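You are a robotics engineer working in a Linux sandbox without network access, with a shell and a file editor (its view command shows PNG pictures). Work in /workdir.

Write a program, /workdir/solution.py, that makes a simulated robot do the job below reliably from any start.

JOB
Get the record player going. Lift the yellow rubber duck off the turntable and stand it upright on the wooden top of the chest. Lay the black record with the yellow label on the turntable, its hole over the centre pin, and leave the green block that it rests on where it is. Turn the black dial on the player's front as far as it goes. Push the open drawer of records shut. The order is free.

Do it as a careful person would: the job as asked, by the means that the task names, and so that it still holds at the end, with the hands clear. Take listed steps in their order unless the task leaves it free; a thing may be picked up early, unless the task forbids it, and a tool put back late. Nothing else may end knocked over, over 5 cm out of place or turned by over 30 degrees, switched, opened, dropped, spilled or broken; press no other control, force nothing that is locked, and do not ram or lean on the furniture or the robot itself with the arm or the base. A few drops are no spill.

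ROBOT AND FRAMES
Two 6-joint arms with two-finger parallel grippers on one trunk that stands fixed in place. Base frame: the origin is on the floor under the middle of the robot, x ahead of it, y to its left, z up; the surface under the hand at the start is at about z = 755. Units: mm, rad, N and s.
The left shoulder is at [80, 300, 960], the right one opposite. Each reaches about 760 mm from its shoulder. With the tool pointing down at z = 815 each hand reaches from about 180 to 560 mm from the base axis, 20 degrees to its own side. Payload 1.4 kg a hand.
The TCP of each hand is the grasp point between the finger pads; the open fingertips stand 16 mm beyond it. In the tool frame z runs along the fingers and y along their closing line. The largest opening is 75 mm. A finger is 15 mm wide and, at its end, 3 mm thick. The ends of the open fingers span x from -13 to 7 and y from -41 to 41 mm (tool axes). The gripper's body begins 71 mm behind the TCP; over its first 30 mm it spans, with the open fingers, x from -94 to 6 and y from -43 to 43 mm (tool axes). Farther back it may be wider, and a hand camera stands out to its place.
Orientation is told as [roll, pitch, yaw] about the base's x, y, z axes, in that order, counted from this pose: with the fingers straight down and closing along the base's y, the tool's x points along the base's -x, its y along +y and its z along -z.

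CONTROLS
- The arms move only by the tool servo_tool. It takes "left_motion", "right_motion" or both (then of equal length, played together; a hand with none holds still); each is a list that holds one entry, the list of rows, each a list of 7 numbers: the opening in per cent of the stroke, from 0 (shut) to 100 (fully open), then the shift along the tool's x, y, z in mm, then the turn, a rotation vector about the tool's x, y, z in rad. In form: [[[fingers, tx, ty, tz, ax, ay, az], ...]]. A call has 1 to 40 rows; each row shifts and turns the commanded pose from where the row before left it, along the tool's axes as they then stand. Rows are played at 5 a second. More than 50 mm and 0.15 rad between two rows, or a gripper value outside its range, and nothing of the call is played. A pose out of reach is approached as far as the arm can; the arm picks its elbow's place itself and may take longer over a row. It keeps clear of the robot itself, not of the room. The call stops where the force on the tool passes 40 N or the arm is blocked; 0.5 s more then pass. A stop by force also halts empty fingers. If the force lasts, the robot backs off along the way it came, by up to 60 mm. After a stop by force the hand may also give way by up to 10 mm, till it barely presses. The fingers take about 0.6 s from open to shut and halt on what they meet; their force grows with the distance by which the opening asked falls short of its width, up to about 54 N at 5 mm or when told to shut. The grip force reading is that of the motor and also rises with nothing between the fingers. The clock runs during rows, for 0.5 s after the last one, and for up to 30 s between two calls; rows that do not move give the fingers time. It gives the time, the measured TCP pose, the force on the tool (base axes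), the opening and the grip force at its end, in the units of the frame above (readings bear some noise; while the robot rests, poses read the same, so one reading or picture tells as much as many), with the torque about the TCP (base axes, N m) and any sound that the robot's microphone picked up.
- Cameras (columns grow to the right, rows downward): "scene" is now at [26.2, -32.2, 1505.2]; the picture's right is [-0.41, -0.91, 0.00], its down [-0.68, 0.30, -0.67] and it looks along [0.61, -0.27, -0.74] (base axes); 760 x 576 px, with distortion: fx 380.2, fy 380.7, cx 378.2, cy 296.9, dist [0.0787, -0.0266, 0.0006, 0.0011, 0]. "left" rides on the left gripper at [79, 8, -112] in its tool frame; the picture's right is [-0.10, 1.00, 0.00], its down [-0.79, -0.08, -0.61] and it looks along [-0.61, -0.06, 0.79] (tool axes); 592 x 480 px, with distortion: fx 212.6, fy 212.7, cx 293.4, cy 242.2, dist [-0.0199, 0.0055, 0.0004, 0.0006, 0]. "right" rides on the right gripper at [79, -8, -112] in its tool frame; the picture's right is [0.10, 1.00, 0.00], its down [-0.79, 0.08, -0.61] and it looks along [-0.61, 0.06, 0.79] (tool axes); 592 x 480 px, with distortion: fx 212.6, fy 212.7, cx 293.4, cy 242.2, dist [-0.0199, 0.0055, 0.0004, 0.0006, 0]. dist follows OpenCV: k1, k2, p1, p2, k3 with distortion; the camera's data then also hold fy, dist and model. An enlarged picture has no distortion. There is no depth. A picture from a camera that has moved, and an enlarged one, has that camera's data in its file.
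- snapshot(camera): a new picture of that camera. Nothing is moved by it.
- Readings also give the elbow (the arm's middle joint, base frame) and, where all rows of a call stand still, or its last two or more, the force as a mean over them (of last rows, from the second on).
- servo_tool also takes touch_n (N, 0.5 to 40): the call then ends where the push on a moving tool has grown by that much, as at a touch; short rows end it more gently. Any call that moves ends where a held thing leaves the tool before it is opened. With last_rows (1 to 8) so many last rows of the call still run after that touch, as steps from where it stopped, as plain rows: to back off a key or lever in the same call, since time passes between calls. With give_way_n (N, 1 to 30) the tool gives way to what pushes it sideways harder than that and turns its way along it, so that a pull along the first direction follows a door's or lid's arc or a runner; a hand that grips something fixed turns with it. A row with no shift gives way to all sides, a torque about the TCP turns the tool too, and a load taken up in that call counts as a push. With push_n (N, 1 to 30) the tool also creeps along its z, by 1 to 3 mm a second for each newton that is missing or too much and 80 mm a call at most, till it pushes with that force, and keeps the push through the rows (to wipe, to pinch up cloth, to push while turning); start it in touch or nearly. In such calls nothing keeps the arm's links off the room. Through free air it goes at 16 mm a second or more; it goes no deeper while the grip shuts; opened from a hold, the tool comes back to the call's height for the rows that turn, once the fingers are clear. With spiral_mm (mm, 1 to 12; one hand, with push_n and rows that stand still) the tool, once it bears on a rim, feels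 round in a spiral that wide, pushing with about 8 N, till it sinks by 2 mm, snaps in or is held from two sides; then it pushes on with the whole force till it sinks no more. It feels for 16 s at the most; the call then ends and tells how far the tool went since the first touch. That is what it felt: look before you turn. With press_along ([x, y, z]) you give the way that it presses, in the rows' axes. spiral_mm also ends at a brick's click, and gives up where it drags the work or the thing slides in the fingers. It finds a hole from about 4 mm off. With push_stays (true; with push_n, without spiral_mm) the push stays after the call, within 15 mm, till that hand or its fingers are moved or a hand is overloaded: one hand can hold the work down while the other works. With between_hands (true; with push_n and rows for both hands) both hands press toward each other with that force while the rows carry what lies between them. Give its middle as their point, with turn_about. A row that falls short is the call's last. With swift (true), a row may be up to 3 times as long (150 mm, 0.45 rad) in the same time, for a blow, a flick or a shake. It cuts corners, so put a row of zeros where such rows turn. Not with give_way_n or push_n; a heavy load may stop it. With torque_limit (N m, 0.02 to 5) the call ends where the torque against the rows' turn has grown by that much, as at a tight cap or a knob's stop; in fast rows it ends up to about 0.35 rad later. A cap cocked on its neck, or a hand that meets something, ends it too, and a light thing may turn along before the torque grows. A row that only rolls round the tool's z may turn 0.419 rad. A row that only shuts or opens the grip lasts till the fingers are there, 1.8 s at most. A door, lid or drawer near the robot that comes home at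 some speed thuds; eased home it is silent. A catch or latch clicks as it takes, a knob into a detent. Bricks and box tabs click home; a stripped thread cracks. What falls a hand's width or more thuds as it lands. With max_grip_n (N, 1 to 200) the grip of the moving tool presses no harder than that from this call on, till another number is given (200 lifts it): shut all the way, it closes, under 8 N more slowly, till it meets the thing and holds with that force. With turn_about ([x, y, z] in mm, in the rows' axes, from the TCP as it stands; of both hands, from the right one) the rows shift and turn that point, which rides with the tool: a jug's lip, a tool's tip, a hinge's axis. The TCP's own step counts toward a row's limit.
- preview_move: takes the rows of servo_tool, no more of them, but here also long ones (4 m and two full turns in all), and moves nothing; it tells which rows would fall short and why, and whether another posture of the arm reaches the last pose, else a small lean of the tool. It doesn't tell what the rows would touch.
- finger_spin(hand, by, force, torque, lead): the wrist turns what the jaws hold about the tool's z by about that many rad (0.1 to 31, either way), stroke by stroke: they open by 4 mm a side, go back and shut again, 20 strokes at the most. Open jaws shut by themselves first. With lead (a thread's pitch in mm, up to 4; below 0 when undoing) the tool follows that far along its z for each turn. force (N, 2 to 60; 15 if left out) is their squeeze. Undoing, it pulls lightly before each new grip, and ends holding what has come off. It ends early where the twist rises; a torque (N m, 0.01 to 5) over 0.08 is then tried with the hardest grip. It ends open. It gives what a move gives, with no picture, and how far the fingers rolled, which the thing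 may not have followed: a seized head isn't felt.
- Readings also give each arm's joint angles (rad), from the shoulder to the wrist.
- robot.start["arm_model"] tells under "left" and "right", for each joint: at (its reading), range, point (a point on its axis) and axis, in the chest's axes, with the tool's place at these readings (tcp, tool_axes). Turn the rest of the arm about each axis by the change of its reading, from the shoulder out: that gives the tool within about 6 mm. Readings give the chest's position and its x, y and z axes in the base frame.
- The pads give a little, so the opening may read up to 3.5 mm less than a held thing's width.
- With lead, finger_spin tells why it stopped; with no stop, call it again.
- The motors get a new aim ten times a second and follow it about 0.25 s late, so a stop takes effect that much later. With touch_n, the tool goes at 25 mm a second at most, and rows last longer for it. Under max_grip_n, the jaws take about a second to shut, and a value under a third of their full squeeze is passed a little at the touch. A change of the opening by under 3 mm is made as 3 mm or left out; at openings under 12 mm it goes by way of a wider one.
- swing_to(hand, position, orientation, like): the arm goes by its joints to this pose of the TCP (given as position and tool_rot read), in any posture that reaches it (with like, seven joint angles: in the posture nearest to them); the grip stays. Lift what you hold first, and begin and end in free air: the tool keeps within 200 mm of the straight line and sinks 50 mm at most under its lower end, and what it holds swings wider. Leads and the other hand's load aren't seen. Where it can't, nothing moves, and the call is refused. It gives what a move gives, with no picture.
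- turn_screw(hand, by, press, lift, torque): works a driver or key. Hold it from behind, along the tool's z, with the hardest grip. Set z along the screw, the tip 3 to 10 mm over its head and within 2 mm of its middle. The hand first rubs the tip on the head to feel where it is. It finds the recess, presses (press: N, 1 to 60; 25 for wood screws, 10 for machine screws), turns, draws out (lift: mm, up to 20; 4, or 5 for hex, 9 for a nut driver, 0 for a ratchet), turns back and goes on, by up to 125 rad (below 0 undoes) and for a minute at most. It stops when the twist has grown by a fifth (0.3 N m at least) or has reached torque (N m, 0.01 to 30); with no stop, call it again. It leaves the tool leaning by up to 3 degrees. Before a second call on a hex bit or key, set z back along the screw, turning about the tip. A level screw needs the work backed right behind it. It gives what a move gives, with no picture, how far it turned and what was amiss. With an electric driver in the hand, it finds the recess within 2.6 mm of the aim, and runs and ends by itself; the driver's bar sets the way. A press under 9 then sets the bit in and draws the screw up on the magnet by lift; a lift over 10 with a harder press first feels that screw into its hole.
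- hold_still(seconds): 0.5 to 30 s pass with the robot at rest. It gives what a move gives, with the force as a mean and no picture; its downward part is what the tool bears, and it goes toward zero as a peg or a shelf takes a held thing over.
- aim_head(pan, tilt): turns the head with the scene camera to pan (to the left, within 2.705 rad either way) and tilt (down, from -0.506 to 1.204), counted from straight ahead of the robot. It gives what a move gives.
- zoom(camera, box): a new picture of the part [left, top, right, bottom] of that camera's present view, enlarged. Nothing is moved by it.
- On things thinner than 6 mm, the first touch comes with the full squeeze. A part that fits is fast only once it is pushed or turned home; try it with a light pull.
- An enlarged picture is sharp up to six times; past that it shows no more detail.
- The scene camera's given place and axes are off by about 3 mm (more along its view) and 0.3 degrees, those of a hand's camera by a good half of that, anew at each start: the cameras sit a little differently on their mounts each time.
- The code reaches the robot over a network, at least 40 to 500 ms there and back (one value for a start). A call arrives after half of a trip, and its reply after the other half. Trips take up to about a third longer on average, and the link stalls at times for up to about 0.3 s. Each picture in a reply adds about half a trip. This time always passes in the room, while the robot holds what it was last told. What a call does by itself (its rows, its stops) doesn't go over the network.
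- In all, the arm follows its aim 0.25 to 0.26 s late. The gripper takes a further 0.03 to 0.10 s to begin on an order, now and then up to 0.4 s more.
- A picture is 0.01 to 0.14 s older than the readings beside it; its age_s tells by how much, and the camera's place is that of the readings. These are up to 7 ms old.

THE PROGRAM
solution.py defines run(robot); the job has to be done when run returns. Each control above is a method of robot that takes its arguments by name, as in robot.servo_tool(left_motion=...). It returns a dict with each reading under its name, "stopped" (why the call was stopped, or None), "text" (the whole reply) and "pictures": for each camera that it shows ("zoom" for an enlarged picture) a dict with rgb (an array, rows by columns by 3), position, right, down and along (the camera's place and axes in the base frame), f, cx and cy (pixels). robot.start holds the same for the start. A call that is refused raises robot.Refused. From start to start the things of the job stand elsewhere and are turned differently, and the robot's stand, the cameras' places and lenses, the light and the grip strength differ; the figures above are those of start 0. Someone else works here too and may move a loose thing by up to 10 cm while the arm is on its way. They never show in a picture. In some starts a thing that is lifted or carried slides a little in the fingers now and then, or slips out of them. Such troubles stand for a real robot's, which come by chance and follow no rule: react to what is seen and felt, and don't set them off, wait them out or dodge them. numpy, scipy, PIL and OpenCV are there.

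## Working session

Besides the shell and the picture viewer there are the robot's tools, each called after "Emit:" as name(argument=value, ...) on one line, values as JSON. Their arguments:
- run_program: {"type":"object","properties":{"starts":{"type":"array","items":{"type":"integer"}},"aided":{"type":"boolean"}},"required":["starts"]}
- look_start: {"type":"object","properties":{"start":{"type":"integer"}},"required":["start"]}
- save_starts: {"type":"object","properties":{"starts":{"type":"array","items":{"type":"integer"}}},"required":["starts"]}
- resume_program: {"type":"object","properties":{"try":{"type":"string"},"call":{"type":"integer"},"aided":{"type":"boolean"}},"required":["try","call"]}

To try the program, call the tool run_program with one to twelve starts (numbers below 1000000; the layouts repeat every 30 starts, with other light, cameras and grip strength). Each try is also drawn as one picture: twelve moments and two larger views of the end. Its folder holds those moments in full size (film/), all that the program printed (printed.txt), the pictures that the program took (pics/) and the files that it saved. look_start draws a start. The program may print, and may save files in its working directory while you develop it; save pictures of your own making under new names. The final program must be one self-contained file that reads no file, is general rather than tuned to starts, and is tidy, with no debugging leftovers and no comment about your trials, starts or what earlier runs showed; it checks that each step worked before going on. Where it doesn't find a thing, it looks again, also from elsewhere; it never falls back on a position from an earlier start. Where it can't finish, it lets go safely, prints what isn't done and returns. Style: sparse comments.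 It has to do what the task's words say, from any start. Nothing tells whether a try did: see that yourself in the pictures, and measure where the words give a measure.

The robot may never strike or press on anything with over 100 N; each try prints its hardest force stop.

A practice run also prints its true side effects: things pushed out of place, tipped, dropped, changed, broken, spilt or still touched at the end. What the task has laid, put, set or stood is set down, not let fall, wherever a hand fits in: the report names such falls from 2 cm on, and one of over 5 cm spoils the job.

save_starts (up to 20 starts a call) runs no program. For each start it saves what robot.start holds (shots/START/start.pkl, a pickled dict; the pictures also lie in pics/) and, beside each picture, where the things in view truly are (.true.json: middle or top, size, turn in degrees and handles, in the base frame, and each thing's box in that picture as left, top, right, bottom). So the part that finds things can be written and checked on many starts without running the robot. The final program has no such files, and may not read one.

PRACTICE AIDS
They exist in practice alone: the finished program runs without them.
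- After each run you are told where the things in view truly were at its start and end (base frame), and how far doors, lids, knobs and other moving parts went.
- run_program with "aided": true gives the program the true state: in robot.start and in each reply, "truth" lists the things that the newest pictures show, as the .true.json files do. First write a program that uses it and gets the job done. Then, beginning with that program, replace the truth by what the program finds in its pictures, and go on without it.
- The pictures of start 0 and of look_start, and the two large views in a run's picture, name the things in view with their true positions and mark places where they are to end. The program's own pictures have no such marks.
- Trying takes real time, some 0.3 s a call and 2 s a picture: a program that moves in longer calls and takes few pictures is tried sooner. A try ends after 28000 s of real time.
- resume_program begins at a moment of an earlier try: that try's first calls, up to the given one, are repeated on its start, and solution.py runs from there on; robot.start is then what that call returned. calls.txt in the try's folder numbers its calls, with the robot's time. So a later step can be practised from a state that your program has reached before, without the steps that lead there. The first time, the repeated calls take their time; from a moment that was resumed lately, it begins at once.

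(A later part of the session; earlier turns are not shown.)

```bash
cd /workdir/dev; cat src/c_job.py | head -430
```

```text
# ---------------------------------------------------------------- the job

LANDMARKS = np.array([(x, y, DECK) for x in (-120, 40, 200) for y in (-125, 0, 125)]
                     + [(0, 0, 140), (-110, -136, 20), (80, -136, 20), (14, -232, -68), (14, -162, -68)], float)
SHELF = np.array([(x, y, BLOCK) for x in (290, 345, 400) for y in (-115, -60, -5, 130)], float)
MIDDLE = np.array([40., -20., 60.])
FOLDED = np.array([-0.5, -0.7, 2.4, 0.9, np.pi / 2, 0.])
FLAT = np.array([1., 1., 0.])
STROKE_PARTS = np.linspace(0, 1, 10)
NO_LOAD = np.zeros((0, 4))
DIAL_STOP = rad(60)
TRIES = 5
LEAST_WIDTH = {'duck': 22., 'record': 0.45}


class Job:
    def __init__(self, robot):
        self.robot = robot
        self.arm, self.spare = Arm(robot, 'right'), Arm(robot, 'left')
        self.eye = self.eye_fit = self.picture = None
        self.duck, self.duck_yaw = None, 0.
        self.platter_bare = self.duck_set_down = False
        self.record, self.record_normal = None, UP
        self.block = None
        self.drawer, self.dial, self.dial_home = 120., 0., False
        self.held = self.hold = None
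        self.snags = []

    # ------------------------------------------------------------ pictures

    def view_of(self, camera, picture, white=None):
        view, arm = View(picture, white), self.arm
        if camera == 'scene':
            view.position, view.axes = (view.position - arm.origin) @ arm.frame, arm.frame.T @ view.axes
            if self.eye_fit:
                view.position, view.axes = self.eye_fit.undo(view.position, view.axes)
            self.eye = view.position
            for either in (arm, self.spare):
                view.hide_balls(*either.balls(either.q, load=NO_LOAD, whole=True)[:2])
        else:
            (p, axes), (read, read_axes, _) = arm.pose(), forward(arm.side, arm.q)
            twist = axes @ read_axes.T
            view.position, view.axes = p + twist @ (view.position - read), twist @ view.axes
            view.hide_gripper(p, axes, arm.width)
        return view

    def look(self, camera):
        self.picture = self.robot.snapshot(camera=camera)['pictures'][camera]
        return self.view_of(camera, self.picture)

    def enlarge(self, camera, view, centre, radius):
        reach = radius * view.axes.T[:2]
        uv = view.project(centre + np.vstack([reach, -reach]))
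        half = view.size * np.clip((np.ptp(uv, axis=0) / view.size).max(), 1 / 6, 1) / 2
        middle = np.clip(view.project(centre), half, view.size - half)
        reply = self.robot.zoom(camera=camera, box=[int(v) for v in (*(middle - half), *(middle + half))])
        return self.view_of(camera, reply['pictures']['zoom'], view.white)

    def locate_player(self):
        self.spare.follow([FOLDED])
        pan, tilt = self.robot.start['head pan, tilt']
        for attempt, offset in enumerate((0., 0., 0., -0.6, 0.6, -1.2, 1.2)):
            if attempt in (1, 2):
                self.arm.follow([FOLDED - [1.4 * (attempt - 1), 0, 0.3, 0, 0, 0]])
            if offset:
                self.robot.aim_head(pan=float(np.clip(pan + offset, -2.7, 2.7)), tilt=tilt)
            support, origin, axes = find_player(self.look('scene'))
            if support > 165:
                for arm in (self.arm, self.spare):
                    arm.origin, arm.frame = origin, axes
                self.view_of('scene', self.picture)
                return
        raise Hitch('the record player was not found')

    def survey(self):
        """Finds the things anew: by the head camera with the arm out of the way, then by the hand's."""
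        known = [p + ring(45, z, 1, 8)[:, 0] for p, z in ((self.duck, 45), (self.record, 0)) if p is not None]
        tried = []
        for target in (None, None, None, MIDDLE, SHELF.mean(0)):
            if target is None:
                self.park(np.vstack([LANDMARKS, SHELF] + known), tried)
                if not tried:
                    self.duck = self.record = None
                tried.append(self.arm.q[0])
                self.scan()
            else:
                self.spot_things('right', self.overview(target)[0])
            if self.duck is not None and self.record is not None:
                return

    def scan(self):
        view = self.look('scene')
        close = self.enlarge('scene', view, MIDDLE, 230)
        if self.eye_fit:
            fit = fit_player(close, MAT * UP, variances(1e-5, 1e-5, .03, 8, 8, .01), tries=400)
            for arm in (self.arm, self.spare) if fit.support > 130 else ():
                arm.origin, arm.frame = arm.origin + arm.frame @ fit.x[3:], arm.frame @ turn(fit.x[2] * UP)
        else:
            fit = fit_player(close, MAT * UP, variances(.005, .005, .01, 4, 4, 4), tries=400)
            self.eye_fit = fit if fit.support > 130 else None
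        view = self.view_of('scene', self.picture)
        self.spot_things('scene', view)
        if self.drawer > 4:
            gap = drawer_gap(self.enlarge('scene', view, TAG_EDGES[:, 0].mean(0) - 60 * BACK, 140))
            self.drawer = self.drawer if gap is None else max(gap, 0)

    def spot_things(self, camera, view):
        if self.record is None:
            self.spot_record(camera, view)
        if self.record is not None:
            view.hide_hull(self.record + ring(LABEL + 3, 0, 1, 16)[:, 0])
        if self.duck is None:
            self.spot_duck(camera, view)

    def spot_record(self, camera, view):
        heights = BLOCK + 1, MAT + 1, 1
        found = [find_label(view, heights)]
        if found[0][0] < 0.6:
            found.append(find_label(self.enlarge(camera, view, SHELF.mean(0), 200), heights))
        share, centre, _ = max(found, key=lambda f: f[0])
        if share > 0.4:
            close = self.enlarge(camera, view, centre, 75)
            share, centre, normal = find_label(close, (None, centre[2]))
            if share > 0.55 and floor_under(centre) == MAT and normal[2] > LEVEL:
                guess = close.at_height(centre - close.position, MAT + 1)
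                share, centre, normal = fit_label(close, guess, variances(.05, .05, .001, 4, 4, .01), tries=300)
            if share > 0.5:
                self.record, self.record_normal = centre, normal
                if self.block is None:
                    self.block = centre

    def spot_duck(self, camera, view):
        overlap, place, _ = find_duck(view)
        if overlap > 0.55:
            close = self.enlarge(camera, view, place + 35 * UP, 80)
            overlap, place, yaw = fit_duck(close, place, [10, 10, 1], sweep_of(0, 315, 45))
            if overlap > 0.75:
                self.duck, self.duck_yaw, self.platter_bare = place, yaw, floor_under(place) < MAT

    def sight_player(self):
        """Corrects the arm from its camera's view of the player; returns the view and whether that worked."""
        arm = self.arm
        view = self.look('right')
        view.hide_balls(TONE_ARM[:, :3], TONE_ARM[:, 3])
        p, axes = arm.pose()
        fit = fit_player(view, p + axes @ CAMERA, arm.spread(arm.q), tries=5000)
        doubt = arm.doubt
        if fit.support < 0.72 * fit.seen:
            arm.doubt = 2 * doubt + np.diag(PASSING * 8 * DOUBT ** 2)
            loose = fit_player(view, p + axes @ CAMERA, arm.spread(arm.q), tries=8000)
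            if loose.support > max(1.2 * fit.support, 0.55 * loose.seen, 40):
                fit, doubt = loose, arm.doubt
        arm.doubt = doubt
        found = fit.support > max(35, 0.45 * fit.seen)
        if found:
            arm.learn(-np.r_[fit.x[:3], turn(-fit.x[:3]) @ fit.x[3:]], fit.information)
        return self.view_of('right', self.picture), found

    def overview(self, target=MIDDLE):
        """Looks down at the target from the pose that tells most about the arm's errors."""
        arm = self.arm
        heading, pitch, roll, distance = combinations(rad(np.arange(70, 200, 15)), rad(np.arange(25, 71, 15)),
                                                      rad(np.arange(-120, 121, 30)), [280, 350, 420])
        axes = tool_axes(heading, pitch, roll)
        q, slack = arm.solve(target - axes @ CAMERA - distance[:, None] * (axes @ [-0.1, 0, 1]), axes)
        q = q[(slack > 15) & (joint_margin(q) > 0.1) & (np.sin(q[:, 4]) > 0.35)]
        merit = np.linalg.slogdet(arm.spread(q))[1] - 0.3 * np.linalg.norm(q - arm.q, axis=1)
        arm.follow(self.route(q[np.argmax(merit + 0.3 * np.minimum(self.clearance(q), 75))], 65))
        return self.sight_player()

    def calibrate(self):
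        sightings = 0
        for _ in range(8):
            sightings += self.overview()[1]
            if sightings == 3:
                return
        raise Hitch('the hand camera did not recognise the player')

    # ------------------------------------------------------------ planning

    def distances(self, points):
        near = {
            'chest': np.minimum(box_distance(points, (-212, -172, -32), (672, 270, 0)),
                                box_distance(points, (-212, DRAWER_FRONT, -600), (672, 270, 0))),
            'drawer': box_distance(points, (-200, DRAWER_FRONT - self.drawer, -192), (228, 0, -32)),
            'knobs': np.min([post_distance(points, np.array(xy), 15, -136, -112)
                             for xy in ((14, DRAWER_FRONT - self.drawer - 18), (446, DRAWER_FRONT - 18))], 0),
            'player': box_distance(points, *PLAYER),
            'turntable': post_distance(points, UP, 99, DECK, MAT),
            'dial': box_distance(points, DIAL - 14, DIAL + 14),
            'tone arm': np.min([box_distance(points, (145, -81, 120), (183, -52, 146)),
                                box_distance(points + 0.24 * points[..., 1:2] * UP, (149, -55, 119), (161, 118, 131)),
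                                post_distance(points, np.array([155, 85]), 16, DECK, 118)], 0) - 5,
            'cord': np.minimum(box_distance(points, (150, 135, 0), (245, 270, 40)),
                               box_distance(points, (200, 235, 0), (260, 280, 125))),
            'walls': np.minimum(250 - points[..., 1], points[..., 0] + 240),
            'robot': robot_distance(self.arm.origin + points @ self.arm.frame.T),
        }
        if self.duck is not None:
            parts = self.duck + DUCK[:, :3] @ turn(self.duck_yaw * UP).T
            near['head'] = np.linalg.norm(points - parts[1], axis=-1) - 21
            near['duck'] = post_distance(points, parts[0], 28, parts[0, 2] - 8, parts[0, 2] + 8) - 11
        if self.record is not None:
            near['record'] = post_distance((points - self.record) @ self.record_axes(), UP, RECORD, -2, 2)
        if self.block is not None:
            near['block'] = post_distance(points, self.block, 44, 0, BLOCK)
        return near

    def clearance(self, q, touch=(), **shape):
        """The least gap between arm and room; fingertips and load may meet the things in touch."""
        centres, radii, tips = self.arm.balls(q, **shape)
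        gaps = [(d - radii + 1000 * (tips & (name in touch))).min(-1) for name, d in self.distances(centres).items()]
        shoulder, elbow, _, knuckle, wrist, _ = forward(self.arm.side, q)[2]
        gaps += [2 * (robot_distance(elbow + t * (shoulder - elbow)) - 36) for t in (0, .15, .3)]
        gaps += [150 * np.abs(q - snag).max(-1) for snag in self.snags]
        # Tool moves cannot steer the wrist across the arm's own base axis.
        ahead = (wrist[..., 0] - 60) * np.cos(q[..., 0]) + (wrist[..., 1] + 300) * np.sin(q[..., 0])
        return np.min(gaps + [robot_distance(knuckle) - 55, 3 * (ahead - 70)], 0)

    def rate(self, stages, touch=(), enough=25., **shape):
        """Merit of candidate moves, each a few tool poses: room around the arm, in its joints, in its reach."""
        solved = [self.arm.solve(p, axes) for p, axes in stages]
        q, slack = np.array([s[0] for s in solved]), np.min([s[1] for s in solved], 0)
        margin = joint_margin(q).min(0)
        travel = np.abs(np.diff(q, axis=0)).max((0, 2), initial=0)
        merit = 80 * np.minimum(margin, 0.25) + 0.6 * np.minimum(slack, 25) - 15 * np.maximum(travel - 0.6, 0)
        ok = (slack > 1) & (margin > 0.025) & (travel < 1.5)
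        merit[~ok] = -np.inf
        if ok.any():
            gap = np.min([self.clearance(at[ok], touch, **shape) for at in (*q, *(q[1:] + q[:-1]) / 2)], 0)
            merit[ok] += np.minimum(gap - enough, 0) + 3 * np.minimum(gap - 0.4 * enough, 0)
        return merit

    @staticmethod
    def best(merit, what):
        if merit.max() < -60:
            raise Hitch(f'there is no way to reach {what}')
        return int(merit.argmax())

    def route(self, goal, gap):
        """Joint waypoints that keep the gap to the room; a load is carried low and over the chest."""
        arm = self.arm
        ends = np.array([arm.q, goal])
        end_gaps = self.clearance(ends)

        def lack(path):
            q = np.vstack([np.linspace(a, b, 2 + int(np.abs(b - a).max() / 0.05)) for a, b in zip(path, path[1:])])
            ramp = (end_gaps - 2 + 50 * np.abs(q[:, None] - ends).max(2)).min(1)
            return max(0, (np.minimum(gap, ramp) - self.clearance(q)).max())

        def cost(path):
            travel = np.linalg.norm(np.diff(path, axis=0) * [2, 2, 1.5, 1, 1, .5], axis=1).sum()
            if not self.held:
                return travel
            p, axes = arm.pose(np.vstack([path, (path[1:] + path[:-1]) / 2]))
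            _, y, z = (p + axes @ arm.load[:, :3].mean(0)).T
            return travel + 0.006 * (z + np.maximum(-60 - y, 0)).sum()

        random = np.random.default_rng(0)
        parts, (p, axes) = np.linspace(0, 1, 5), arm.pose(ends)
        arch, paths = np.sin(np.pi * parts), [np.linspace(*ends, 5)]
        for lift, back in zip(*combinations(np.arange(0, 141, 20), [0, 40, 80])) if self.held else ():
            places, turns = blend(p[0], axes[0], p[1], axes[1], parts)
            q = arm.solve(places + np.outer(np.sqrt(arch), [0, back, lift]), turns)[0]
            paths.append(np.vstack([arm.q, allowed(q[1:-1]), goal]))
        path = min(paths, key=lambda path: cost(path) + 0.3 * lack(path))
        short = lack(path)
        for attempt in range(900):
            if short == 0 and not self.held and (attempt == 0 or attempt > 250):
                break
            bump = arch if attempt % 2 else np.arange(5) == random.integers(1, 4)
            change = np.outer(bump, random.normal(size=6) * random.uniform(0.1, 0.8) ** 2)
            trial = path.copy()
            trial[1:-1] = np.clip(allowed(path + change)[1:-1], LOW + 0.05, HIGH - 0.05)
            if cost(trial) < cost(path) + 0.3 * short:
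                trial_short = lack(trial)
                if cost(trial) + 0.3 * trial_short < cost(path) + 0.3 * short:
                    path, short = trial, trial_short
        if short > 0.6 * gap:
            raise Hitch('there is no free way for the arm')
        return list(path[1:])

    def go(self, p, axes, gap=40.):
        goal = allowed(self.arm.solve(p, axes)[0])
        self.arm.follow(self.route(goal, gap), 18 if self.held else 30)
        self.arm.settle(*self.arm.pose(goal), 6)

    def sight_gaps(self, q, targets):
        """How far the head camera's lines to the targets pass beside the arm."""
        centres, radii, _ = self.arm.balls(q, load=NO_LOAD, whole=True)
        ahead = centres - self.eye
        along = ahead @ np.swapaxes(unit(targets - self.eye), -1, -2)
        return (np.sqrt(np.maximum((ahead ** 2).sum(-1, keepdims=True) - along ** 2, 0)) - radii[:, None]).min(-2)

    def park(self, targets, tried):
        """Moves the arm clear of the things, and out of the head camera's lines to the targets."""
        arm = self.arm
        base, lean, elbow, pitch = combinations(np.arange(-2., 1.1, 0.25), np.arange(-1.2, 0.5, 0.3),
                                                np.arange(1.6, 2.9, 0.3), [0., 0.6, 1.2])
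        q = np.vstack([arm.q, np.stack([base, lean, elbow, pitch, 0 * base + np.pi / 2, 0 * base], 1)])
        centres = arm.balls(q, whole=True)[0]
        spread = np.linalg.norm((centres - arm.shoulder)[..., :2], axis=-1).max(1)
        strays = (spread > 380) & (centres[..., 0].max(1) > 680)
        merit = np.clip(self.sight_gaps(q, targets), -10, 25).sum(1) + 4 * np.minimum(self.clearance(q), 70)
        merit -= sum(400 * (np.abs(q[:, 0] - base) < 0.7) for base in tried)
        goal = q[np.argmax(merit - 500 * strays - 6 * np.abs(q - arm.q).sum(1))]
        if np.abs(goal - arm.q).max() > 0.05:
            arm.follow(self.route(goal, 50))

    def back_off(self):
        """Draws the hand straight out of a tight place."""
        arm = self.arm
        if self.clearance(arm.q) > 20:
            return
        p, axes = arm.pose()
        ways = unit(np.array([-axes[:, 2], 0.5 * UP - axes[:, 2], UP - 0.5 * axes[:, 2], UP, -BACK, UP - BACK]))
        q = allowed(arm.solve(p + np.multiply.outer([12, 25, 45], ways), axes)[0])
        arm.follow(q[:, self.clearance(q).sum(0).argmax()], step=12)

    def check_hold(self):
        if self.held and (self.arm.width < LEAST_WIDTH[self.held] or self.arm.squeeze < 3):
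            lost, self.held, self.arm.load = self.held, None, None
            raise Hitch(f'the {lost} slipped out of the fingers')

    # ------------------------------------------------------------ the platter

    def ride(self, angle):
        if not self.platter_bare:
            self.duck, self.duck_yaw = turn(angle * UP) @ self.duck, self.duck_yaw + angle

    @contextmanager
    def platter_turned(self, angle):
        self.ride(angle)
        yield
        self.ride(-angle)

    def rub(self, tracks, angle=0., least=-60.):
        """Draws the flat of a fingertip along one of the tracks, if it can; the platter turns by angle with it."""
        arm = self.arm
        k, swing, pitch, roll = combinations(range(len(tracks)), sweep_of(-30, 30, 10), sweep_of(20, 70, 5),
                                             rad([-90, -75, -60, 60, 75, 90]))
        axes = tool_axes(bearing(-arm.shoulder) + swing, pitch, roll)

        def poses(n, height, i=slice(None)):
            return tracks[k[i], n] + height * UP - 16 * axes[i, :, 2], axes[i]

        merits, touch = [], ('turntable', 'player', 'record')
        for n, heights in ((0, (45, 20, -3)), (3, (-3,)), (6, (-3,)), (9, (-3, 20, 45))):
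            with self.platter_turned(STROKE_PARTS[n] * angle):
                merits.append(self.rate([poses(n, h) for h in heights], touch, 20, opening=0))
        length = np.linalg.norm(tracks[k, 9] - tracks[k, 0], axis=1)
        merit = np.min(merits, 0) - 3 * np.abs(roll) - 3 * np.abs(swing) + 10 * pitch + length / 8
        i = merit.argmax()
        if merit[i] < least:
            return False
        arm.grip(0, max_grip_n=20)
        self.go(*poses(0, 45, i), gap=30)
        self.sight_player()
        arm.line(*poses(0, 10, i), within=3)
        arm.line(*poses(0, -10, i), step=5)
        arm.trace(*poses(slice(1, None), -10, i), step=6)
        self.ride(bearing(tracks[k[i], 9]) - bearing(tracks[k[i], 0]))
        arm.line(*poses(9, 45, i), step=8)
        return True

    def wheel(self, angle):
        """Turns the platter by this angle, or part of it."""
        sweeps = np.clip(angle, -rad([40, 75]), rad([40, 75]))
        sweep, first = combinations(np.unique(sweeps), bearing(self.arm.shoulder) + sweep_of(-90, 90, 10))
        a = first[:, None] + np.outer(sweep, STROKE_PARTS)
        return self.rub(np.stack([80 * np.cos(a), 80 * np.sin(a), 0 * a + MAT], -1), sweeps[1])

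    # ------------------------------------------------------------ the duck

    def duck_grasps(self):
        """Poses that pinch the duck's head; at the end of its reach the hand stays a little short of the middle."""
        facing = turn(self.duck_yaw * UP)
        head = self.duck + facing @ HEAD
        out = head - self.arm.shoulder
        swing, pitch, roll, short = combinations(sweep_of(-48, 48, 4), sweep_of(8, 71, 3), sweep_of(-42, 42, 6),
                                                 [0, 4, 8] if np.hypot(*out[:2]) > 700 else [0])
        axes = tool_axes(bearing(out) + swing, pitch, roll)
        p = head + 2 * UP - short[:, None] * axes[..., 2]
        beak = np.maximum(np.abs(axes[..., 1] @ facing[:, 0]) - 0.75, 0)
        merit = self.rate([(p - 45 * axes[..., 2] + 15 * UP, axes), (p, axes)], ('head', 'duck'), opening=STROKE)
        merit -= 14 * np.abs(roll) + 25 * np.abs(pitch - rad(50)) + 5 * np.abs(swing) + 70 * beak + 1.5 * short
        tips = p[:, None] + np.stack(combinations([7], [-38, -28, 28, 38], [-16, 0, 16]), 1) @ np.swapaxes(axes, 1, 2)
        merit -= 2.5 * np.maximum(8 - body_distance((tips - self.duck) @ facing).min(1), 0)
        return p, axes, merit

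    def helpful_turn(self):
        """The turn of the platter that would bring the duck within easy reach; 0 if none is needed or helps."""
        now = max(self.duck_grasps()[2].max(), -200)
        if now > 3 or self.platter_bare:
            return 0.
        angles, merits = sweep_of(-180, 160, 20), []
        for angle in angles:
            with self.platter_turned(angle):
                merits.append(self.duck_grasps()[2].max())
        merits = np.clip(merits, -200, 20)
        merits = (2 * merits + np.roll(merits, 1) + np.roll(merits, -1)) / 4 - 4 * np.abs(angles)
        return angles[merits.argmax()] if merits.max() > now + 8 else 0.

    def reach_for_duck(self):
        arm = self.arm
        for _ in range(4):
            p, axes, merit = self.duck_grasps()
            i = self.best(merit, 'the duck')
            self.go(p[i] - 75 * axes[i, :, 2] + 35 * UP, axes[i])
            if not self.sight_duck():
                continue
            p, axes, merit = self.duck_grasps()
            i = self.best(merit - 40 * angle_between(arm.pose()[1], axes), 'the duck')
            seen_at = self.duck
            arm.line(p[i] - 45 * axes[i, :, 2] + 15 * UP, axes[i], within=3)
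            if self.sight_duck():
                return arm.line(p[i] + self.duck - seen_at, axes[i], step=10, within=3)
        raise Hitch('the duck does not stay in its place')

    def sight_duck(self):
        """Tells whether the duck is still where it was."""
        view, _ = self.sight_player()
        view.hide_balls(TONE_ARM[:, :3], TONE_ARM[:, 3] + 3)
        before = self.duck
        overlap, place, yaw = fit_duck(view, before, [1, 1, 1], self.duck_yaw + rad([0, -40, 40, -80, 80]))
        if overlap < 0.75 or np.linalg.norm(place - before) > 12:
            overlap, place, yaw = find_duck(view)
        if overlap < 0.68:
```

```bash
cd /workdir/dev; cat src/c_job.py | tail -n +431
```

```text
            raise Hitch('the duck is not where it was')
        self.duck, self.duck_yaw = place, yaw
        return np.linalg.norm(place - before) < 15

    def duck_spot(self):
        """A pose that stands the held duck on free wood, away from the record."""
        (foot, up), axes = self.hold, self.arm.pose()[1]
        axes = tilted(axes @ up).T @ axes
        x, y, swing, tip = combinations(np.arange(290, 590, 30), np.arange(-90, 181, 30),
                                        rad(np.arange(-120, 121, 10)), rad([0, 4, 8, 12]))
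        axes = turn(np.outer(swing, UP)) @ turn(np.outer(tip, unit(np.cross(UP, axes[:, 2])))) @ axes
        p = np.stack([x, y, 15 * np.sin(tip) - foot @ up], 1)
        merit = self.rate([(p, axes), (p - 50 * axes[..., 2] + 20 * UP, axes)], ('chest',), opening=60)
        merit -= 80 * tip + 4 * np.abs(swing) + 0.06 * np.hypot(x - 330, y - 140)
        if self.record is not None:
            merit -= 2 * np.maximum(185 - np.linalg.norm((p - self.record)[:, :2], axis=1), 0)
        i = self.best(merit, 'a free place for the duck')
        return p[i], axes[i]

    def pick_duck(self):
        arm = self.arm
        for _ in range(5):
            if self.duck is None or not (angle := self.helpful_turn()) or not self.wheel(angle):
                break
            self.survey()
        if self.duck is None:
            raise Hitch('the duck is not in sight')
        arm.grip(STROKE)
        self.reach_for_duck()
        arm.grip(0, max_grip_n=20)
        if not LEAST_WIDTH['duck'] < arm.width < 60:
            raise Hitch('the fingers missed the duck')
        p, axes = arm.pose()
        parts = self.duck + DUCK[:, :3] @ turn(self.duck_yaw * UP).T
        arm.load = np.c_[(parts - p) @ axes, [30, 21, 20]]
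        self.held, self.hold, self.duck = 'duck', ((self.duck - p) @ axes, UP @ axes), None
        self.platter_bare, self.duck_set_down = True, False
        arm.line(p + 35 * UP - 10 * axes[:, 2])

    def move_duck(self):
        arm = self.arm
        if not self.held:
            self.pick_duck()
        self.check_hold()
        p, axes = self.duck_spot()
        self.go(p + 40 * UP, axes, gap=22)
        self.check_hold()
        arm.line(p + 8 * UP, axes, step=8, within=4)
        arm.line(p - 5 * UP, axes, step=4)
        self.check_hold()
        self.held, self.duck, arm.load = None, p + axes @ self.hold[0], None
        self.duck_set_down = True
        arm.grip(66, rows=3)
        arm.line(p - 65 * axes[:, 2] + 25 * UP)

    # ------------------------------------------------------------ the record

    def record_axes(self):
        return EYE if self.record_normal[2] > LEVEL else tilted(self.record_normal)

    def record_grasps(self, heading, pitch, roll, bias):
        """Poses that pinch the rim; bias is the angle from the fingers to the record's centre."""
        axes, lean = tool_axes(heading, pitch, roll), self.record_axes()
        inward = np.cos(bias)[:, None] * axes[..., 2] + np.sin(bias)[:, None] * axes[..., 0]
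        tilt = np.arccos(np.abs(axes[:, 2, 1]))
        p = self.record + (np.outer(40 * np.tan(tilt), UP) - 74 * inward) @ lean.T
        outside, axes = p - 45 * unit(inward * FLAT) @ lean.T, lean @ axes
        merit = self.rate([(outside, axes), (p, axes), (p + 30 * UP, axes)], ('record',), opening=50)
        return p, outside, axes, merit - 90 * tilt - 600 * np.maximum(tilt - rad(11), 0)

    def record_rests(self, heading, pitch, roll, hold):
        """Poses that lean the record's far rim on the mat; hold is its centre in tool axes."""
        axes = tool_axes(heading, pitch, roll)
        tilt = np.arccos(np.abs(axes[:, 2, 1]))
        p = np.outer(MAT + 1 + RECORD * np.sin(tilt), UP) - (axes @ hold[..., None])[..., 0]
        p[:, 2] = np.maximum(p[:, 2], MAT + 8)
        merit = self.rate([(p + 35 * UP, axes), (p, axes), (p + 45 * unit(p * FLAT), axes)],
                          ('turntable', 'player'), enough=12, opening=30, load=NO_LOAD)
        return p, axes, merit - 120 * tilt

    def plan_record(self):
        sides, biases = combinations([-np.pi / 2, np.pi / 2], rad(np.arange(-30, 61, 15)))
        plans = []
        for side, bias in zip(sides, biases):
            heading, pitch, lean = combinations(rad(np.arange(20, 240, 3)), rad(np.arange(2, 14, 1.5)), rad([-4, 0, 4]))
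            p, outside, axes, merit = self.record_grasps(heading, pitch, side + lean, bias + 0 * lean)
            rests = self.record_rests(heading, pitch, side + lean, 74 * np.array([np.sin(bias), 0, np.cos(bias)]))[2]
            i = merit.argmax()
            plans.append((merit[i] + rests.max() - 8 * abs(bias - 0.2), side, bias, heading[i], outside[i], axes[i]))
        return plans[self.best(np.array([plan[0] for plan in plans]), 'the record')][1:]

    def sight_record(self):
        """Tells whether the record is still where it was."""
        view, _ = self.sight_player()
        close, before = self.enlarge('right', view, self.record, 85), self.record
        spread = variances(.02, .02, .001, 6, 6, 4) * (1 if self.record_normal[2] > LEVEL else 9)
        found = fit_label(close, before, spread, self.record_axes()[:, 2], tries=1000, blur=2.)
        for picture in (close, view):
            if found[0] < 0.75:
                found = max(found, find_label(picture, (None, before[2])), key=lambda f: f[0])
        if found[0] < 0.4:
            raise Hitch('the record is not where it was')
        _, self.record, self.record_normal = found
        return np.linalg.norm(self.record - before) < 20

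    def pick_record(self):
        arm = self.arm
        for _ in range(4):
            side, bias, heading, outside, axes = self.plan_record()
            arm.grip(STROKE)
            self.go(outside + 45 * self.record_axes()[:, 2], axes)
            if self.sight_record():
                break
        else:
            raise Hitch('the record does not stay in its place')
        swing, pitch, lean, shift = combinations(rad(np.arange(-15, 16, 1.5)), rad(np.arange(2, 14, 1.)),
                                                 rad([-4, -2, 0, 2, 4]), rad([-8, 0, 8]))
        choice = np.array([heading + swing, pitch, side + lean, bias + shift])
        merit = self.record_grasps(*choice)[3] - 20 * np.abs(swing) - 20 * np.abs(shift)
        choice = choice[:, [self.best(merit, 'the record')]]
        p, outside, axes, _ = (part[0] for part in self.record_grasps(*choice))
        normal = self.record_axes()[:, 2]
        gap = 127 * np.tan(np.arccos(abs(normal @ axes[:, 1]))) + 13
        arm.grip(np.clip(2 * gap, 40, STROKE))
        sink = max(gap - STROKE / 2, 0) * normal
        rise = np.clip(35 + (self.record - outside - axes @ CAMERA) @ normal, 12, 45)
        arm.line(outside + rise * normal, axes)
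        if not self.sight_record():
            raise Hitch('the record is not where it was')
        p, outside, axes, _ = (part[0] for part in self.record_grasps(*choice))
        arm.line(outside - sink, axes, step=8, within=3)
        arm.line(p - sink, axes, step=8, within=2.5)
        hold = (self.record - arm.pose()[0]) @ arm.pose()[1] * [1, 0, 1]
        arm.grip(0, rows=6, max_grip_n=200)
        arm.load = np.c_[hold + ring(RECORD - 2, 0, 1, 16)[:, 0, [0, 2, 1]], np.full(16, 4)]
        self.held, self.hold, self.record = 'record', hold, None
        self.check_hold()
        arm.line(p + 30 * UP, step=8)
        arm.line(p + 70 * UP)

    def show_record(self, p, axes):
        """Carries the record to where the head camera sees its label, as near to this pose as can be."""
        x, y, z, swing = combinations(np.arange(0, 361, 30), np.arange(-60, 91, 30), [0, 40, 80], rad(np.arange(-45, 76, 15)))
        centre = p + axes @ self.hold + np.stack([x, y, z], 1)
        turned = turn(np.outer(swing, UP)) @ axes
        places = centre - turned @ self.hold
        q = self.arm.solve(places, turned)[0]
        seen = np.clip(self.sight_gaps(q, centre[:, None] + ring(LABEL, 0, 1, 8)[:, 0]), -10, 10).sum(1)
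        merit = self.rate([(places, turned)]) + 0.6 * (seen - 80) - 15 * np.linalg.norm(q - self.arm.solve(p, axes)[0], axis=1)
        i = self.best(merit, 'the turntable')
        self.go(places[i], turned[i], gap=25)

    def sight_hold(self):
        """Corrects the held record's centre, in tool axes, by the head camera."""
        self.check_hold()
        self.sight_player()
        p, axes = self.arm.pose()
        guess, normal = p + axes @ self.hold, axes[:, 1] * np.sign(axes[2, 1])
        view = self.enlarge('scene', self.look('scene'), guess, 90)
        share, centre, _ = fit_label(view, guess, variances(.02, .02, .001, 10, 10, 1), normal)
        if share > 0.35:
            self.hold = (centre - p) @ axes

    def place_record(self):
        arm = self.arm
        side = np.pi / 2 * np.sign(arm.pose()[1][2, 1])
        heading, pitch, lean = combinations(rad(np.arange(20, 240, 2)), rad(np.arange(2, 14, 1.)), rad([-4, -2, 0, 2, 4]))
        p, axes, merit = self.record_rests(heading, pitch, side + lean, self.hold)
        i = self.best(merit, 'the turntable')
        self.show_record(p[i] + 50 * UP, axes[i])
        self.sight_hold()
        p, axes, merit = self.record_rests(heading, pitch, side + lean, self.hold)
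        i = self.best(merit - 30 * np.abs(heading - heading[i]), 'the turntable')
        self.go(p[i] + 50 * UP, axes[i], gap=25)
        arm.line(p[i] + 20 * UP, axes[i], within=3)
        self.sight_hold()
        p, axes, _ = (part[0] for part in self.record_rests(heading[[i]], pitch[[i]], side + lean[[i]], self.hold))
        arm.line(p + 10 * UP, axes, step=5, within=2)
        arm.line(p, axes, step=4, within=3)
        p, axes = arm.pose()
        self.held, arm.load = None, None
        arm.grip(np.clip(2 * (p[2] + 16 * axes[2, 2] - MAT - 5), 14, 44), rows=6)
        away = -unit(axes @ self.hold * FLAT)
        arm.line(p + 45 * away, axes, step=6)
        self.record = (MAT + 1) * UP
        arm.line(p + 55 * away + 40 * UP, axes)

    def lay_record(self):
        if not self.held:
            if self.record is None:
                raise Hitch('the record is not in sight')
            self.pick_record()
        self.place_record()

    def seat_record(self):
        """Slides a record that rides on the pin home. Only a pull in line with the pin leaves the platter still."""
        offset = self.record * FLAT
        if np.linalg.norm(offset) < 3:
            offset = 3 * unit(self.arm.shoulder * FLAT)
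        radii = np.array([[-70], [-55], [-40], [40], [55], [70]]) + (1 - STROKE_PARTS) * (np.linalg.norm(offset) + 5) - 5
        if not self.rub(radii[..., None] * unit(offset) + MAT * UP, least=0):
            self.wheel((bearing(self.arm.shoulder) - bearing(offset) + np.pi / 2) % np.pi - np.pi / 2)

    # ------------------------------------------------------------ the drawer and the dial

    def shut_drawer(self):
        arm = self.arm
        x, z, swing, pitch, dip, roll = combinations([70., 100., 130., 160.], [-130., -85.], sweep_of(-30, 45, 15),
                                                     sweep_of(10, 50, 5), rad([0, 12, 24]), sweep_of(-180, 150, 30))

        def poses(out, dip):
            axes = tool_axes(np.pi / 2 + swing, pitch + dip, roll)
            return np.stack([x, 0 * x + DRAWER_FRONT - out, z], 1) - 16 * axes[..., 2], axes

        gap, first, last = self.drawer, poses(self.drawer + 28, dip), poses(0, 0)
        merit = self.rate([first, poses(gap, 0.7 * dip)], ('drawer',), opening=0)
        self.drawer = 0.
        merit += self.rate([poses(12, 0), last], ('drawer', 'chest'), 40, opening=0)
        self.drawer = gap
        i = self.best(merit - 20 * np.abs(swing) - 10 * pitch - 25 * dip - 0.05 * x, 'the drawer')
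        shut, axes = last[0][i], last[1][i]
        arm.grip(0, max_grip_n=20)
        self.go(first[0][i], first[1][i])
        stopped = arm.line(shut - 12 * BACK, axes, step=7, may_stop=True)
        left = []
        while not stopped and len(left) < 26 and arm.force[1] > -34:
            off = shut - arm.pose()[0]
            left.append(off[1])
            if left[-1] < -18 or len(left) > 3 and left[-1] < 8 and left[-4] - left[-1] < 4:
                break
            stopped = arm.urge(np.clip(0.5 * off[1], 5, 14) * BACK + 0.2 * off * [1, 0, 1], np.clip(off[1] / 12, 1.5, 4))
        self.drawer = 10 + max(shut[1] - arm.pose()[0][1], 0)
        arm.line(shut - (35 + self.drawer) * BACK + 15 * UP, axes, may_stop=True)

    def sight_dial(self):
        angle = dial_angle(self.enlarge('right', self.sight_player()[0], DIAL, 40))
        self.dial = self.dial if angle is None else angle
        return self.dial_turned()

    def turn_dial(self):
        """One stroke: all the way and a little past the stop, or part of it where the wrist has no room."""
        arm = self.arm
        need, tilts = DIAL_STOP + rad(16) - self.dial, rad(np.arange(-60, 61, 7.5))
        sweep, roll, first, last = combinations(sorted({need, min(need, rad(42))}),
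                                                self.dial + rad(np.arange(-180, 180, 10)), tilts, tilts)

        def poses(done, back=0., i=slice(None)):
            tilt = first[i] + done * (last[i] - first[i])
            axes = turn(np.multiply.outer(roll[i] + done * sweep[i], BACK)) @ tool_axes(np.pi / 2, tilt, 0)
            return DIAL + (5 - back) * BACK - axes @ [-1, 0, 9], axes

        def merits():
            stages = [poses(0, 45)] + [poses(done) for done in np.linspace(0, 1, 5)] + [poses(1, 35)]
            merit = self.rate(stages, ('dial', 'player'), 18, opening=40) - 30 * (need - sweep)
            return merit - 25 * np.abs(last - first) - 15 * (first ** 2 + last ** 2) - 14 * np.abs(np.sin(roll - roll[0]))

        i = self.best(merits(), 'the dial')
        arm.grip(46)
        self.go(*poses(0, 50, i))
        self.sight_player()
        i = self.best(merits() - 30 * angle_between(poses(0, 0, i)[1], poses(0)[1]), 'the dial')
        arm.line(*poses(0, 32, i), within=3)
        if self.sight_dial():
            return
        arm.line(*poses(0, 24, i), step=6, within=2)
        arm.line(*poses(0, 2, i), step=6, within=3)
        arm.urge(4 * BACK)
        arm.grip(0, max_grip_n=25)
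        if arm.width < 4:
            raise Hitch('the fingers missed the dial')
        arm.heard = ''
        arm.trace(*poses(np.linspace(0.05, 1, 20), -3, i), step=12, may_stop=True)
        self.dial_home |= 'click' in arm.heard or need < rad(24)
        self.dial = DIAL_STOP if self.dial_home else self.dial + sweep[i] / 2
        arm.grip(44, rows=3)
        arm.line(*poses(1, 40, i), step=8)
        self.sight_dial()

    # ------------------------------------------------------------ the whole

    def drawer_shut(self):
        return self.drawer <= 4

    def duck_placed(self):
        return self.duck_set_down and self.duck is not None and floor_under(self.duck) == 0

    def record_seated(self):
        return self.record is not None and np.hypot(*self.record[:2]) < 3.5 and self.record_normal[2] > np.cos(rad(2.5))

    def record_astray(self):
        on_mat = self.record is not None and floor_under(self.record) == MAT and self.record[2] < MAT + 22
        return on_mat and not self.record_seated()

    def dial_turned(self):
        return self.dial_home and self.dial > DIAL_STOP - rad(15)

    def open_steps(self):
        steps = [(self.shut_drawer, self.drawer_shut, 'the drawer is not shut'),
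                 (self.move_duck, self.duck_placed, 'the duck is not stood on the chest'),
                 (self.lay_record, self.record_seated, 'the record is not on the pin'),
                 (self.turn_dial, self.dial_turned, 'the dial is not at its stop')]
        return {step: complaint for step, done, complaint in steps if not done()}

    def next_step(self, tries):
        """The record needs a bare platter, and the dial, which sets it spinning, comes last."""
        if self.held:
            steps = [self.move_duck if self.held == 'duck' else self.lay_record]
        else:
            steps = list(self.open_steps())
        barred = [] if self.platter_bare else [self.lay_record, self.turn_dial]
        if self.record_astray():
            steps = [self.seat_record if step == self.lay_record else step for step in steps if step not in barred]
            barred = [self.turn_dial]
        return next((step for step in steps if tries[step] < TRIES and step not in barred), None)

    def recover(self):
        arm = self.arm
        with suppress(Hitch):
            self.check_hold()
        with suppress(Hitch):
            if not self.held and arm.opening == 0 and arm.width > 0.5:
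                arm.grip(min(arm.width + 25, STROKE), rows=3)
            self.back_off()

    def let_go(self):
        """Lowers what the hand still holds onto whatever is under it, and draws the hand away."""
        arm = self.arm
        p, axes = arm.pose()
        middle = p + axes @ arm.load[:, :3].mean(0)
        p = p + (np.clip(middle, (-60, -90, 0), (580, 160, 0)) - middle) * FLAT
        arm.line(p, step=8, may_stop=True)
        depths = np.arange(0., 400., 3.)
        gaps = self.clearance(allowed(arm.solve(p - np.outer(depths, UP), axes)[0]))
        p = p - depths[np.argmax(gaps < 1)] * UP
        arm.line(p, step=5, may_stop=True)
        self.held, arm.load = None, None
        arm.grip(min(arm.width + 25, STROKE), rows=6)
        arm.line(p - 60 * axes[:, 2], step=8, may_stop=True)

    def attempt(self, action):
        try:
            action()
            return True
        except (Hitch, self.robot.Refused, ValueError, IndexError, cv2.error) as hitch:
            print(f'Hitch: {hitch}.')
            q = self.arm.q
            self.recover()
            self.snags += [q] if isinstance(hitch, Snag) else []
            return False

    def work(self):
        self.attempt(self.survey)
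        if not any(self.attempt(self.calibrate) for _ in range(2)):
            return
        tries = Counter()
        while step := self.next_step(tries):
            tries[step] += 1
            self.attempt(step)
            if self.held and tries[step] == TRIES:
                self.attempt(self.let_go)
            if not self.held and not self.attempt(self.survey):
                self.attempt(self.survey)


def run(robot):
    job = Job(robot)
    try:
        job.locate_player()
    except (Hitch, robot.Refused) as hitch:
        print(f'Stopped: {hitch}.')
    else:
        job.work()
    complaints = job.open_steps().values()
    print('Not done: ' + '; '.join(complaints) + '.' if complaints else 'Done.')
```

```bash
cd /workdir; grep -n "Hitch" runs/019_start14/dev.txt; n=$(grep -n "Hitch: test" runs/019_start14/dev.txt | head -1 | cut -d: -f1); sed -n "$((n-14)),$((n+22))p" runs/019_start14/dev.txt
```

```text
119:Hitch: test.
121:Hitch: the duck slipped out of the fingers.
184:Hitch: the duck is not where it was.
241:Hitch: the duck is not where it was.
306:Hitch: the duck is not where it was.
  #37 t93 settle<line<reach_for_duck<pic 1 p [ 34.7   0.3 177. ] F [-5  2 -1] T [ 2  4 -2] w 75.0 0 q [ 30  90 114   2 198  39]  
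  #38 t93 settle<line<reach_for_duck<pic 1 p [ 35.1  -4.3 172.7] F [-7  3  1] T [ 4 -1  0] w 75.0 0 q [ 30  90 115   3 198  39]  
  #39 t94 settle<line<reach_for_duck<pic 1 p [ 37.   -2.8 170.2] F [-1 -1  1] T [-2 -2 -7] w 75.0 0 q [ 30  90 116   3 197  39]  
  #40 snapshot right sight_player<sight_duck<reach_ 
fit_player 72/111 [ 0.1 -0.  -0.1] [ 1.6  1.  -0.2] strain 1 
fit_player 73/110 [ 0.2  0.  -0.3] [ 1.3  0.8 -0.5] strain 0 
learn [ -2  -3  -3 -52  -4   3   0   0   0   0  -1   1  -3   1   1] [ 1.5 -4.   2.2 -0.6  0.1  0.5] 
fit_duck 0.88 [-2.4 44.3 84.3] -42 
  #41 t97 line<reach_for_duck<pick_duck< 10 p [  8.9  30.  144.8] F [0 0 0] T [ 0  1 -3] w 75.0 0 q [ 27 113  82  11 195  38]  
  #42 t98 settle<line<reach_for_duck<pic 1 p [ 12.6  31.7 137. ] F [-6  3  0] T [-4 -4  5] w 75.0 0 q [ 26 113  85   9 195  38]  
  #43 t99 settle<line<reach_for_duck<pic 2 p [  8.9  30.2 143. ] F [ 1  1 -1] T [-6 -6  4] w 75.0 0 q [ 27 113  83   9 196  38]  
  #44 t100 settle<line<reach_for_duck<pic 1 p [ 11.1  31.6 140.6] F [-8  4  1] T [-3 -3 -6] w 75.0 0 q [ 26 113  84   9 194  38]  
  #45 t103 grip<pick_duck<move_duck<attem 1 p [ 10.9  30.3 140.2] F [-3  3  0] T [-1 -1  0] w 41.6 17 q [ 27 113  84   9 194  38]  
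  #46 t104 line<pick_duck<move_duck<attem 3 p [ 16.6  19.3 165.4] F [-5  4 -3] T [ 1 -1  7] w 41.6 16 q [ 28 106  85  19 195  38]  
Hitch: test.
  #47 t106 back_off<recover<attempt 6 p [ 15.3  19.  214.4] F [-3  1  0] T [-4 -1  6] w 26.6 0 q [ 28 106  66  37 196  38] stopped in row 6 (right hand): the held thing left the tool; the commanded pose is now the measured one 
Hitch: the duck slipped out of the fingers.
  #48 t108 grip<recover<attempt 3 p [ 15.3  19.  213.9] F [ 3 -2 -1] T [0 4 1] w 51.7 0 q [ 28 106  65  37 196  38]  
  #49 t111 park<survey<attempt 11 p [195.2  45.5 324.3] F [-7  5  3] T [-11  -6 -10] w 51.7 0 q [  0  30 160   0 157   0]  
  #50 snapshot scene scan<survey<attempt  TRUE duck [122 -63 109] y22 t59
  #51 zoom scene scan<survey<attempt 
fit_player 304/320 [ 0.  0. -0.] [0. 0. 0.] strain 0 
fit_label 0.94 [338.9 -59.   61.7] n [ 0.2 -0. ] 
fit_label 0.81 [341.  -76.6  84.7] n [-0.4  1.2] 
fit_label 0.55 [330.4 -14.    2.1] n [ 0.  -0.4] 
fit_label 0.31 [ 93.3 -24.5  62.2] n [0.1 0. ] 
fit_label 0.34 [106.3 -42.4  86.8] n [0.1 0. ] 
fit_label 0.23 [62.1 20.7  0.7] n [ 0.1 -0.1] 
fit_label 0.41 [ 152.4 -112.   167.4] n [26.2  7.3] 
fit_label 0.94 [339.  -59.1  61.8] n [ 0.2 -0. ] 
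fit_label 0.82 [341.  -76.7  84.7] n [-0.4  1.3] 
fit_label 0.58 [334.2 -14.4   1.9] n [ 0.  -0.6] 
fit_label 0.31 [ 92.8 -23.9  61.7] n [ 0.2 -0. ] 
fit_label 0.33 [105.8 -41.8  86.4] n [ 0.1 -0. ] 
fit_label 0.23 [61.5 21.3  0.2] n [ 0.2 -0.1] 
fit_label 0.40 [130.  -70.7 125.5] n [26.3  9.9] 
find_label 0.94 [338.9 -59.   61.7] n [ 0.2 -0. ] 
```

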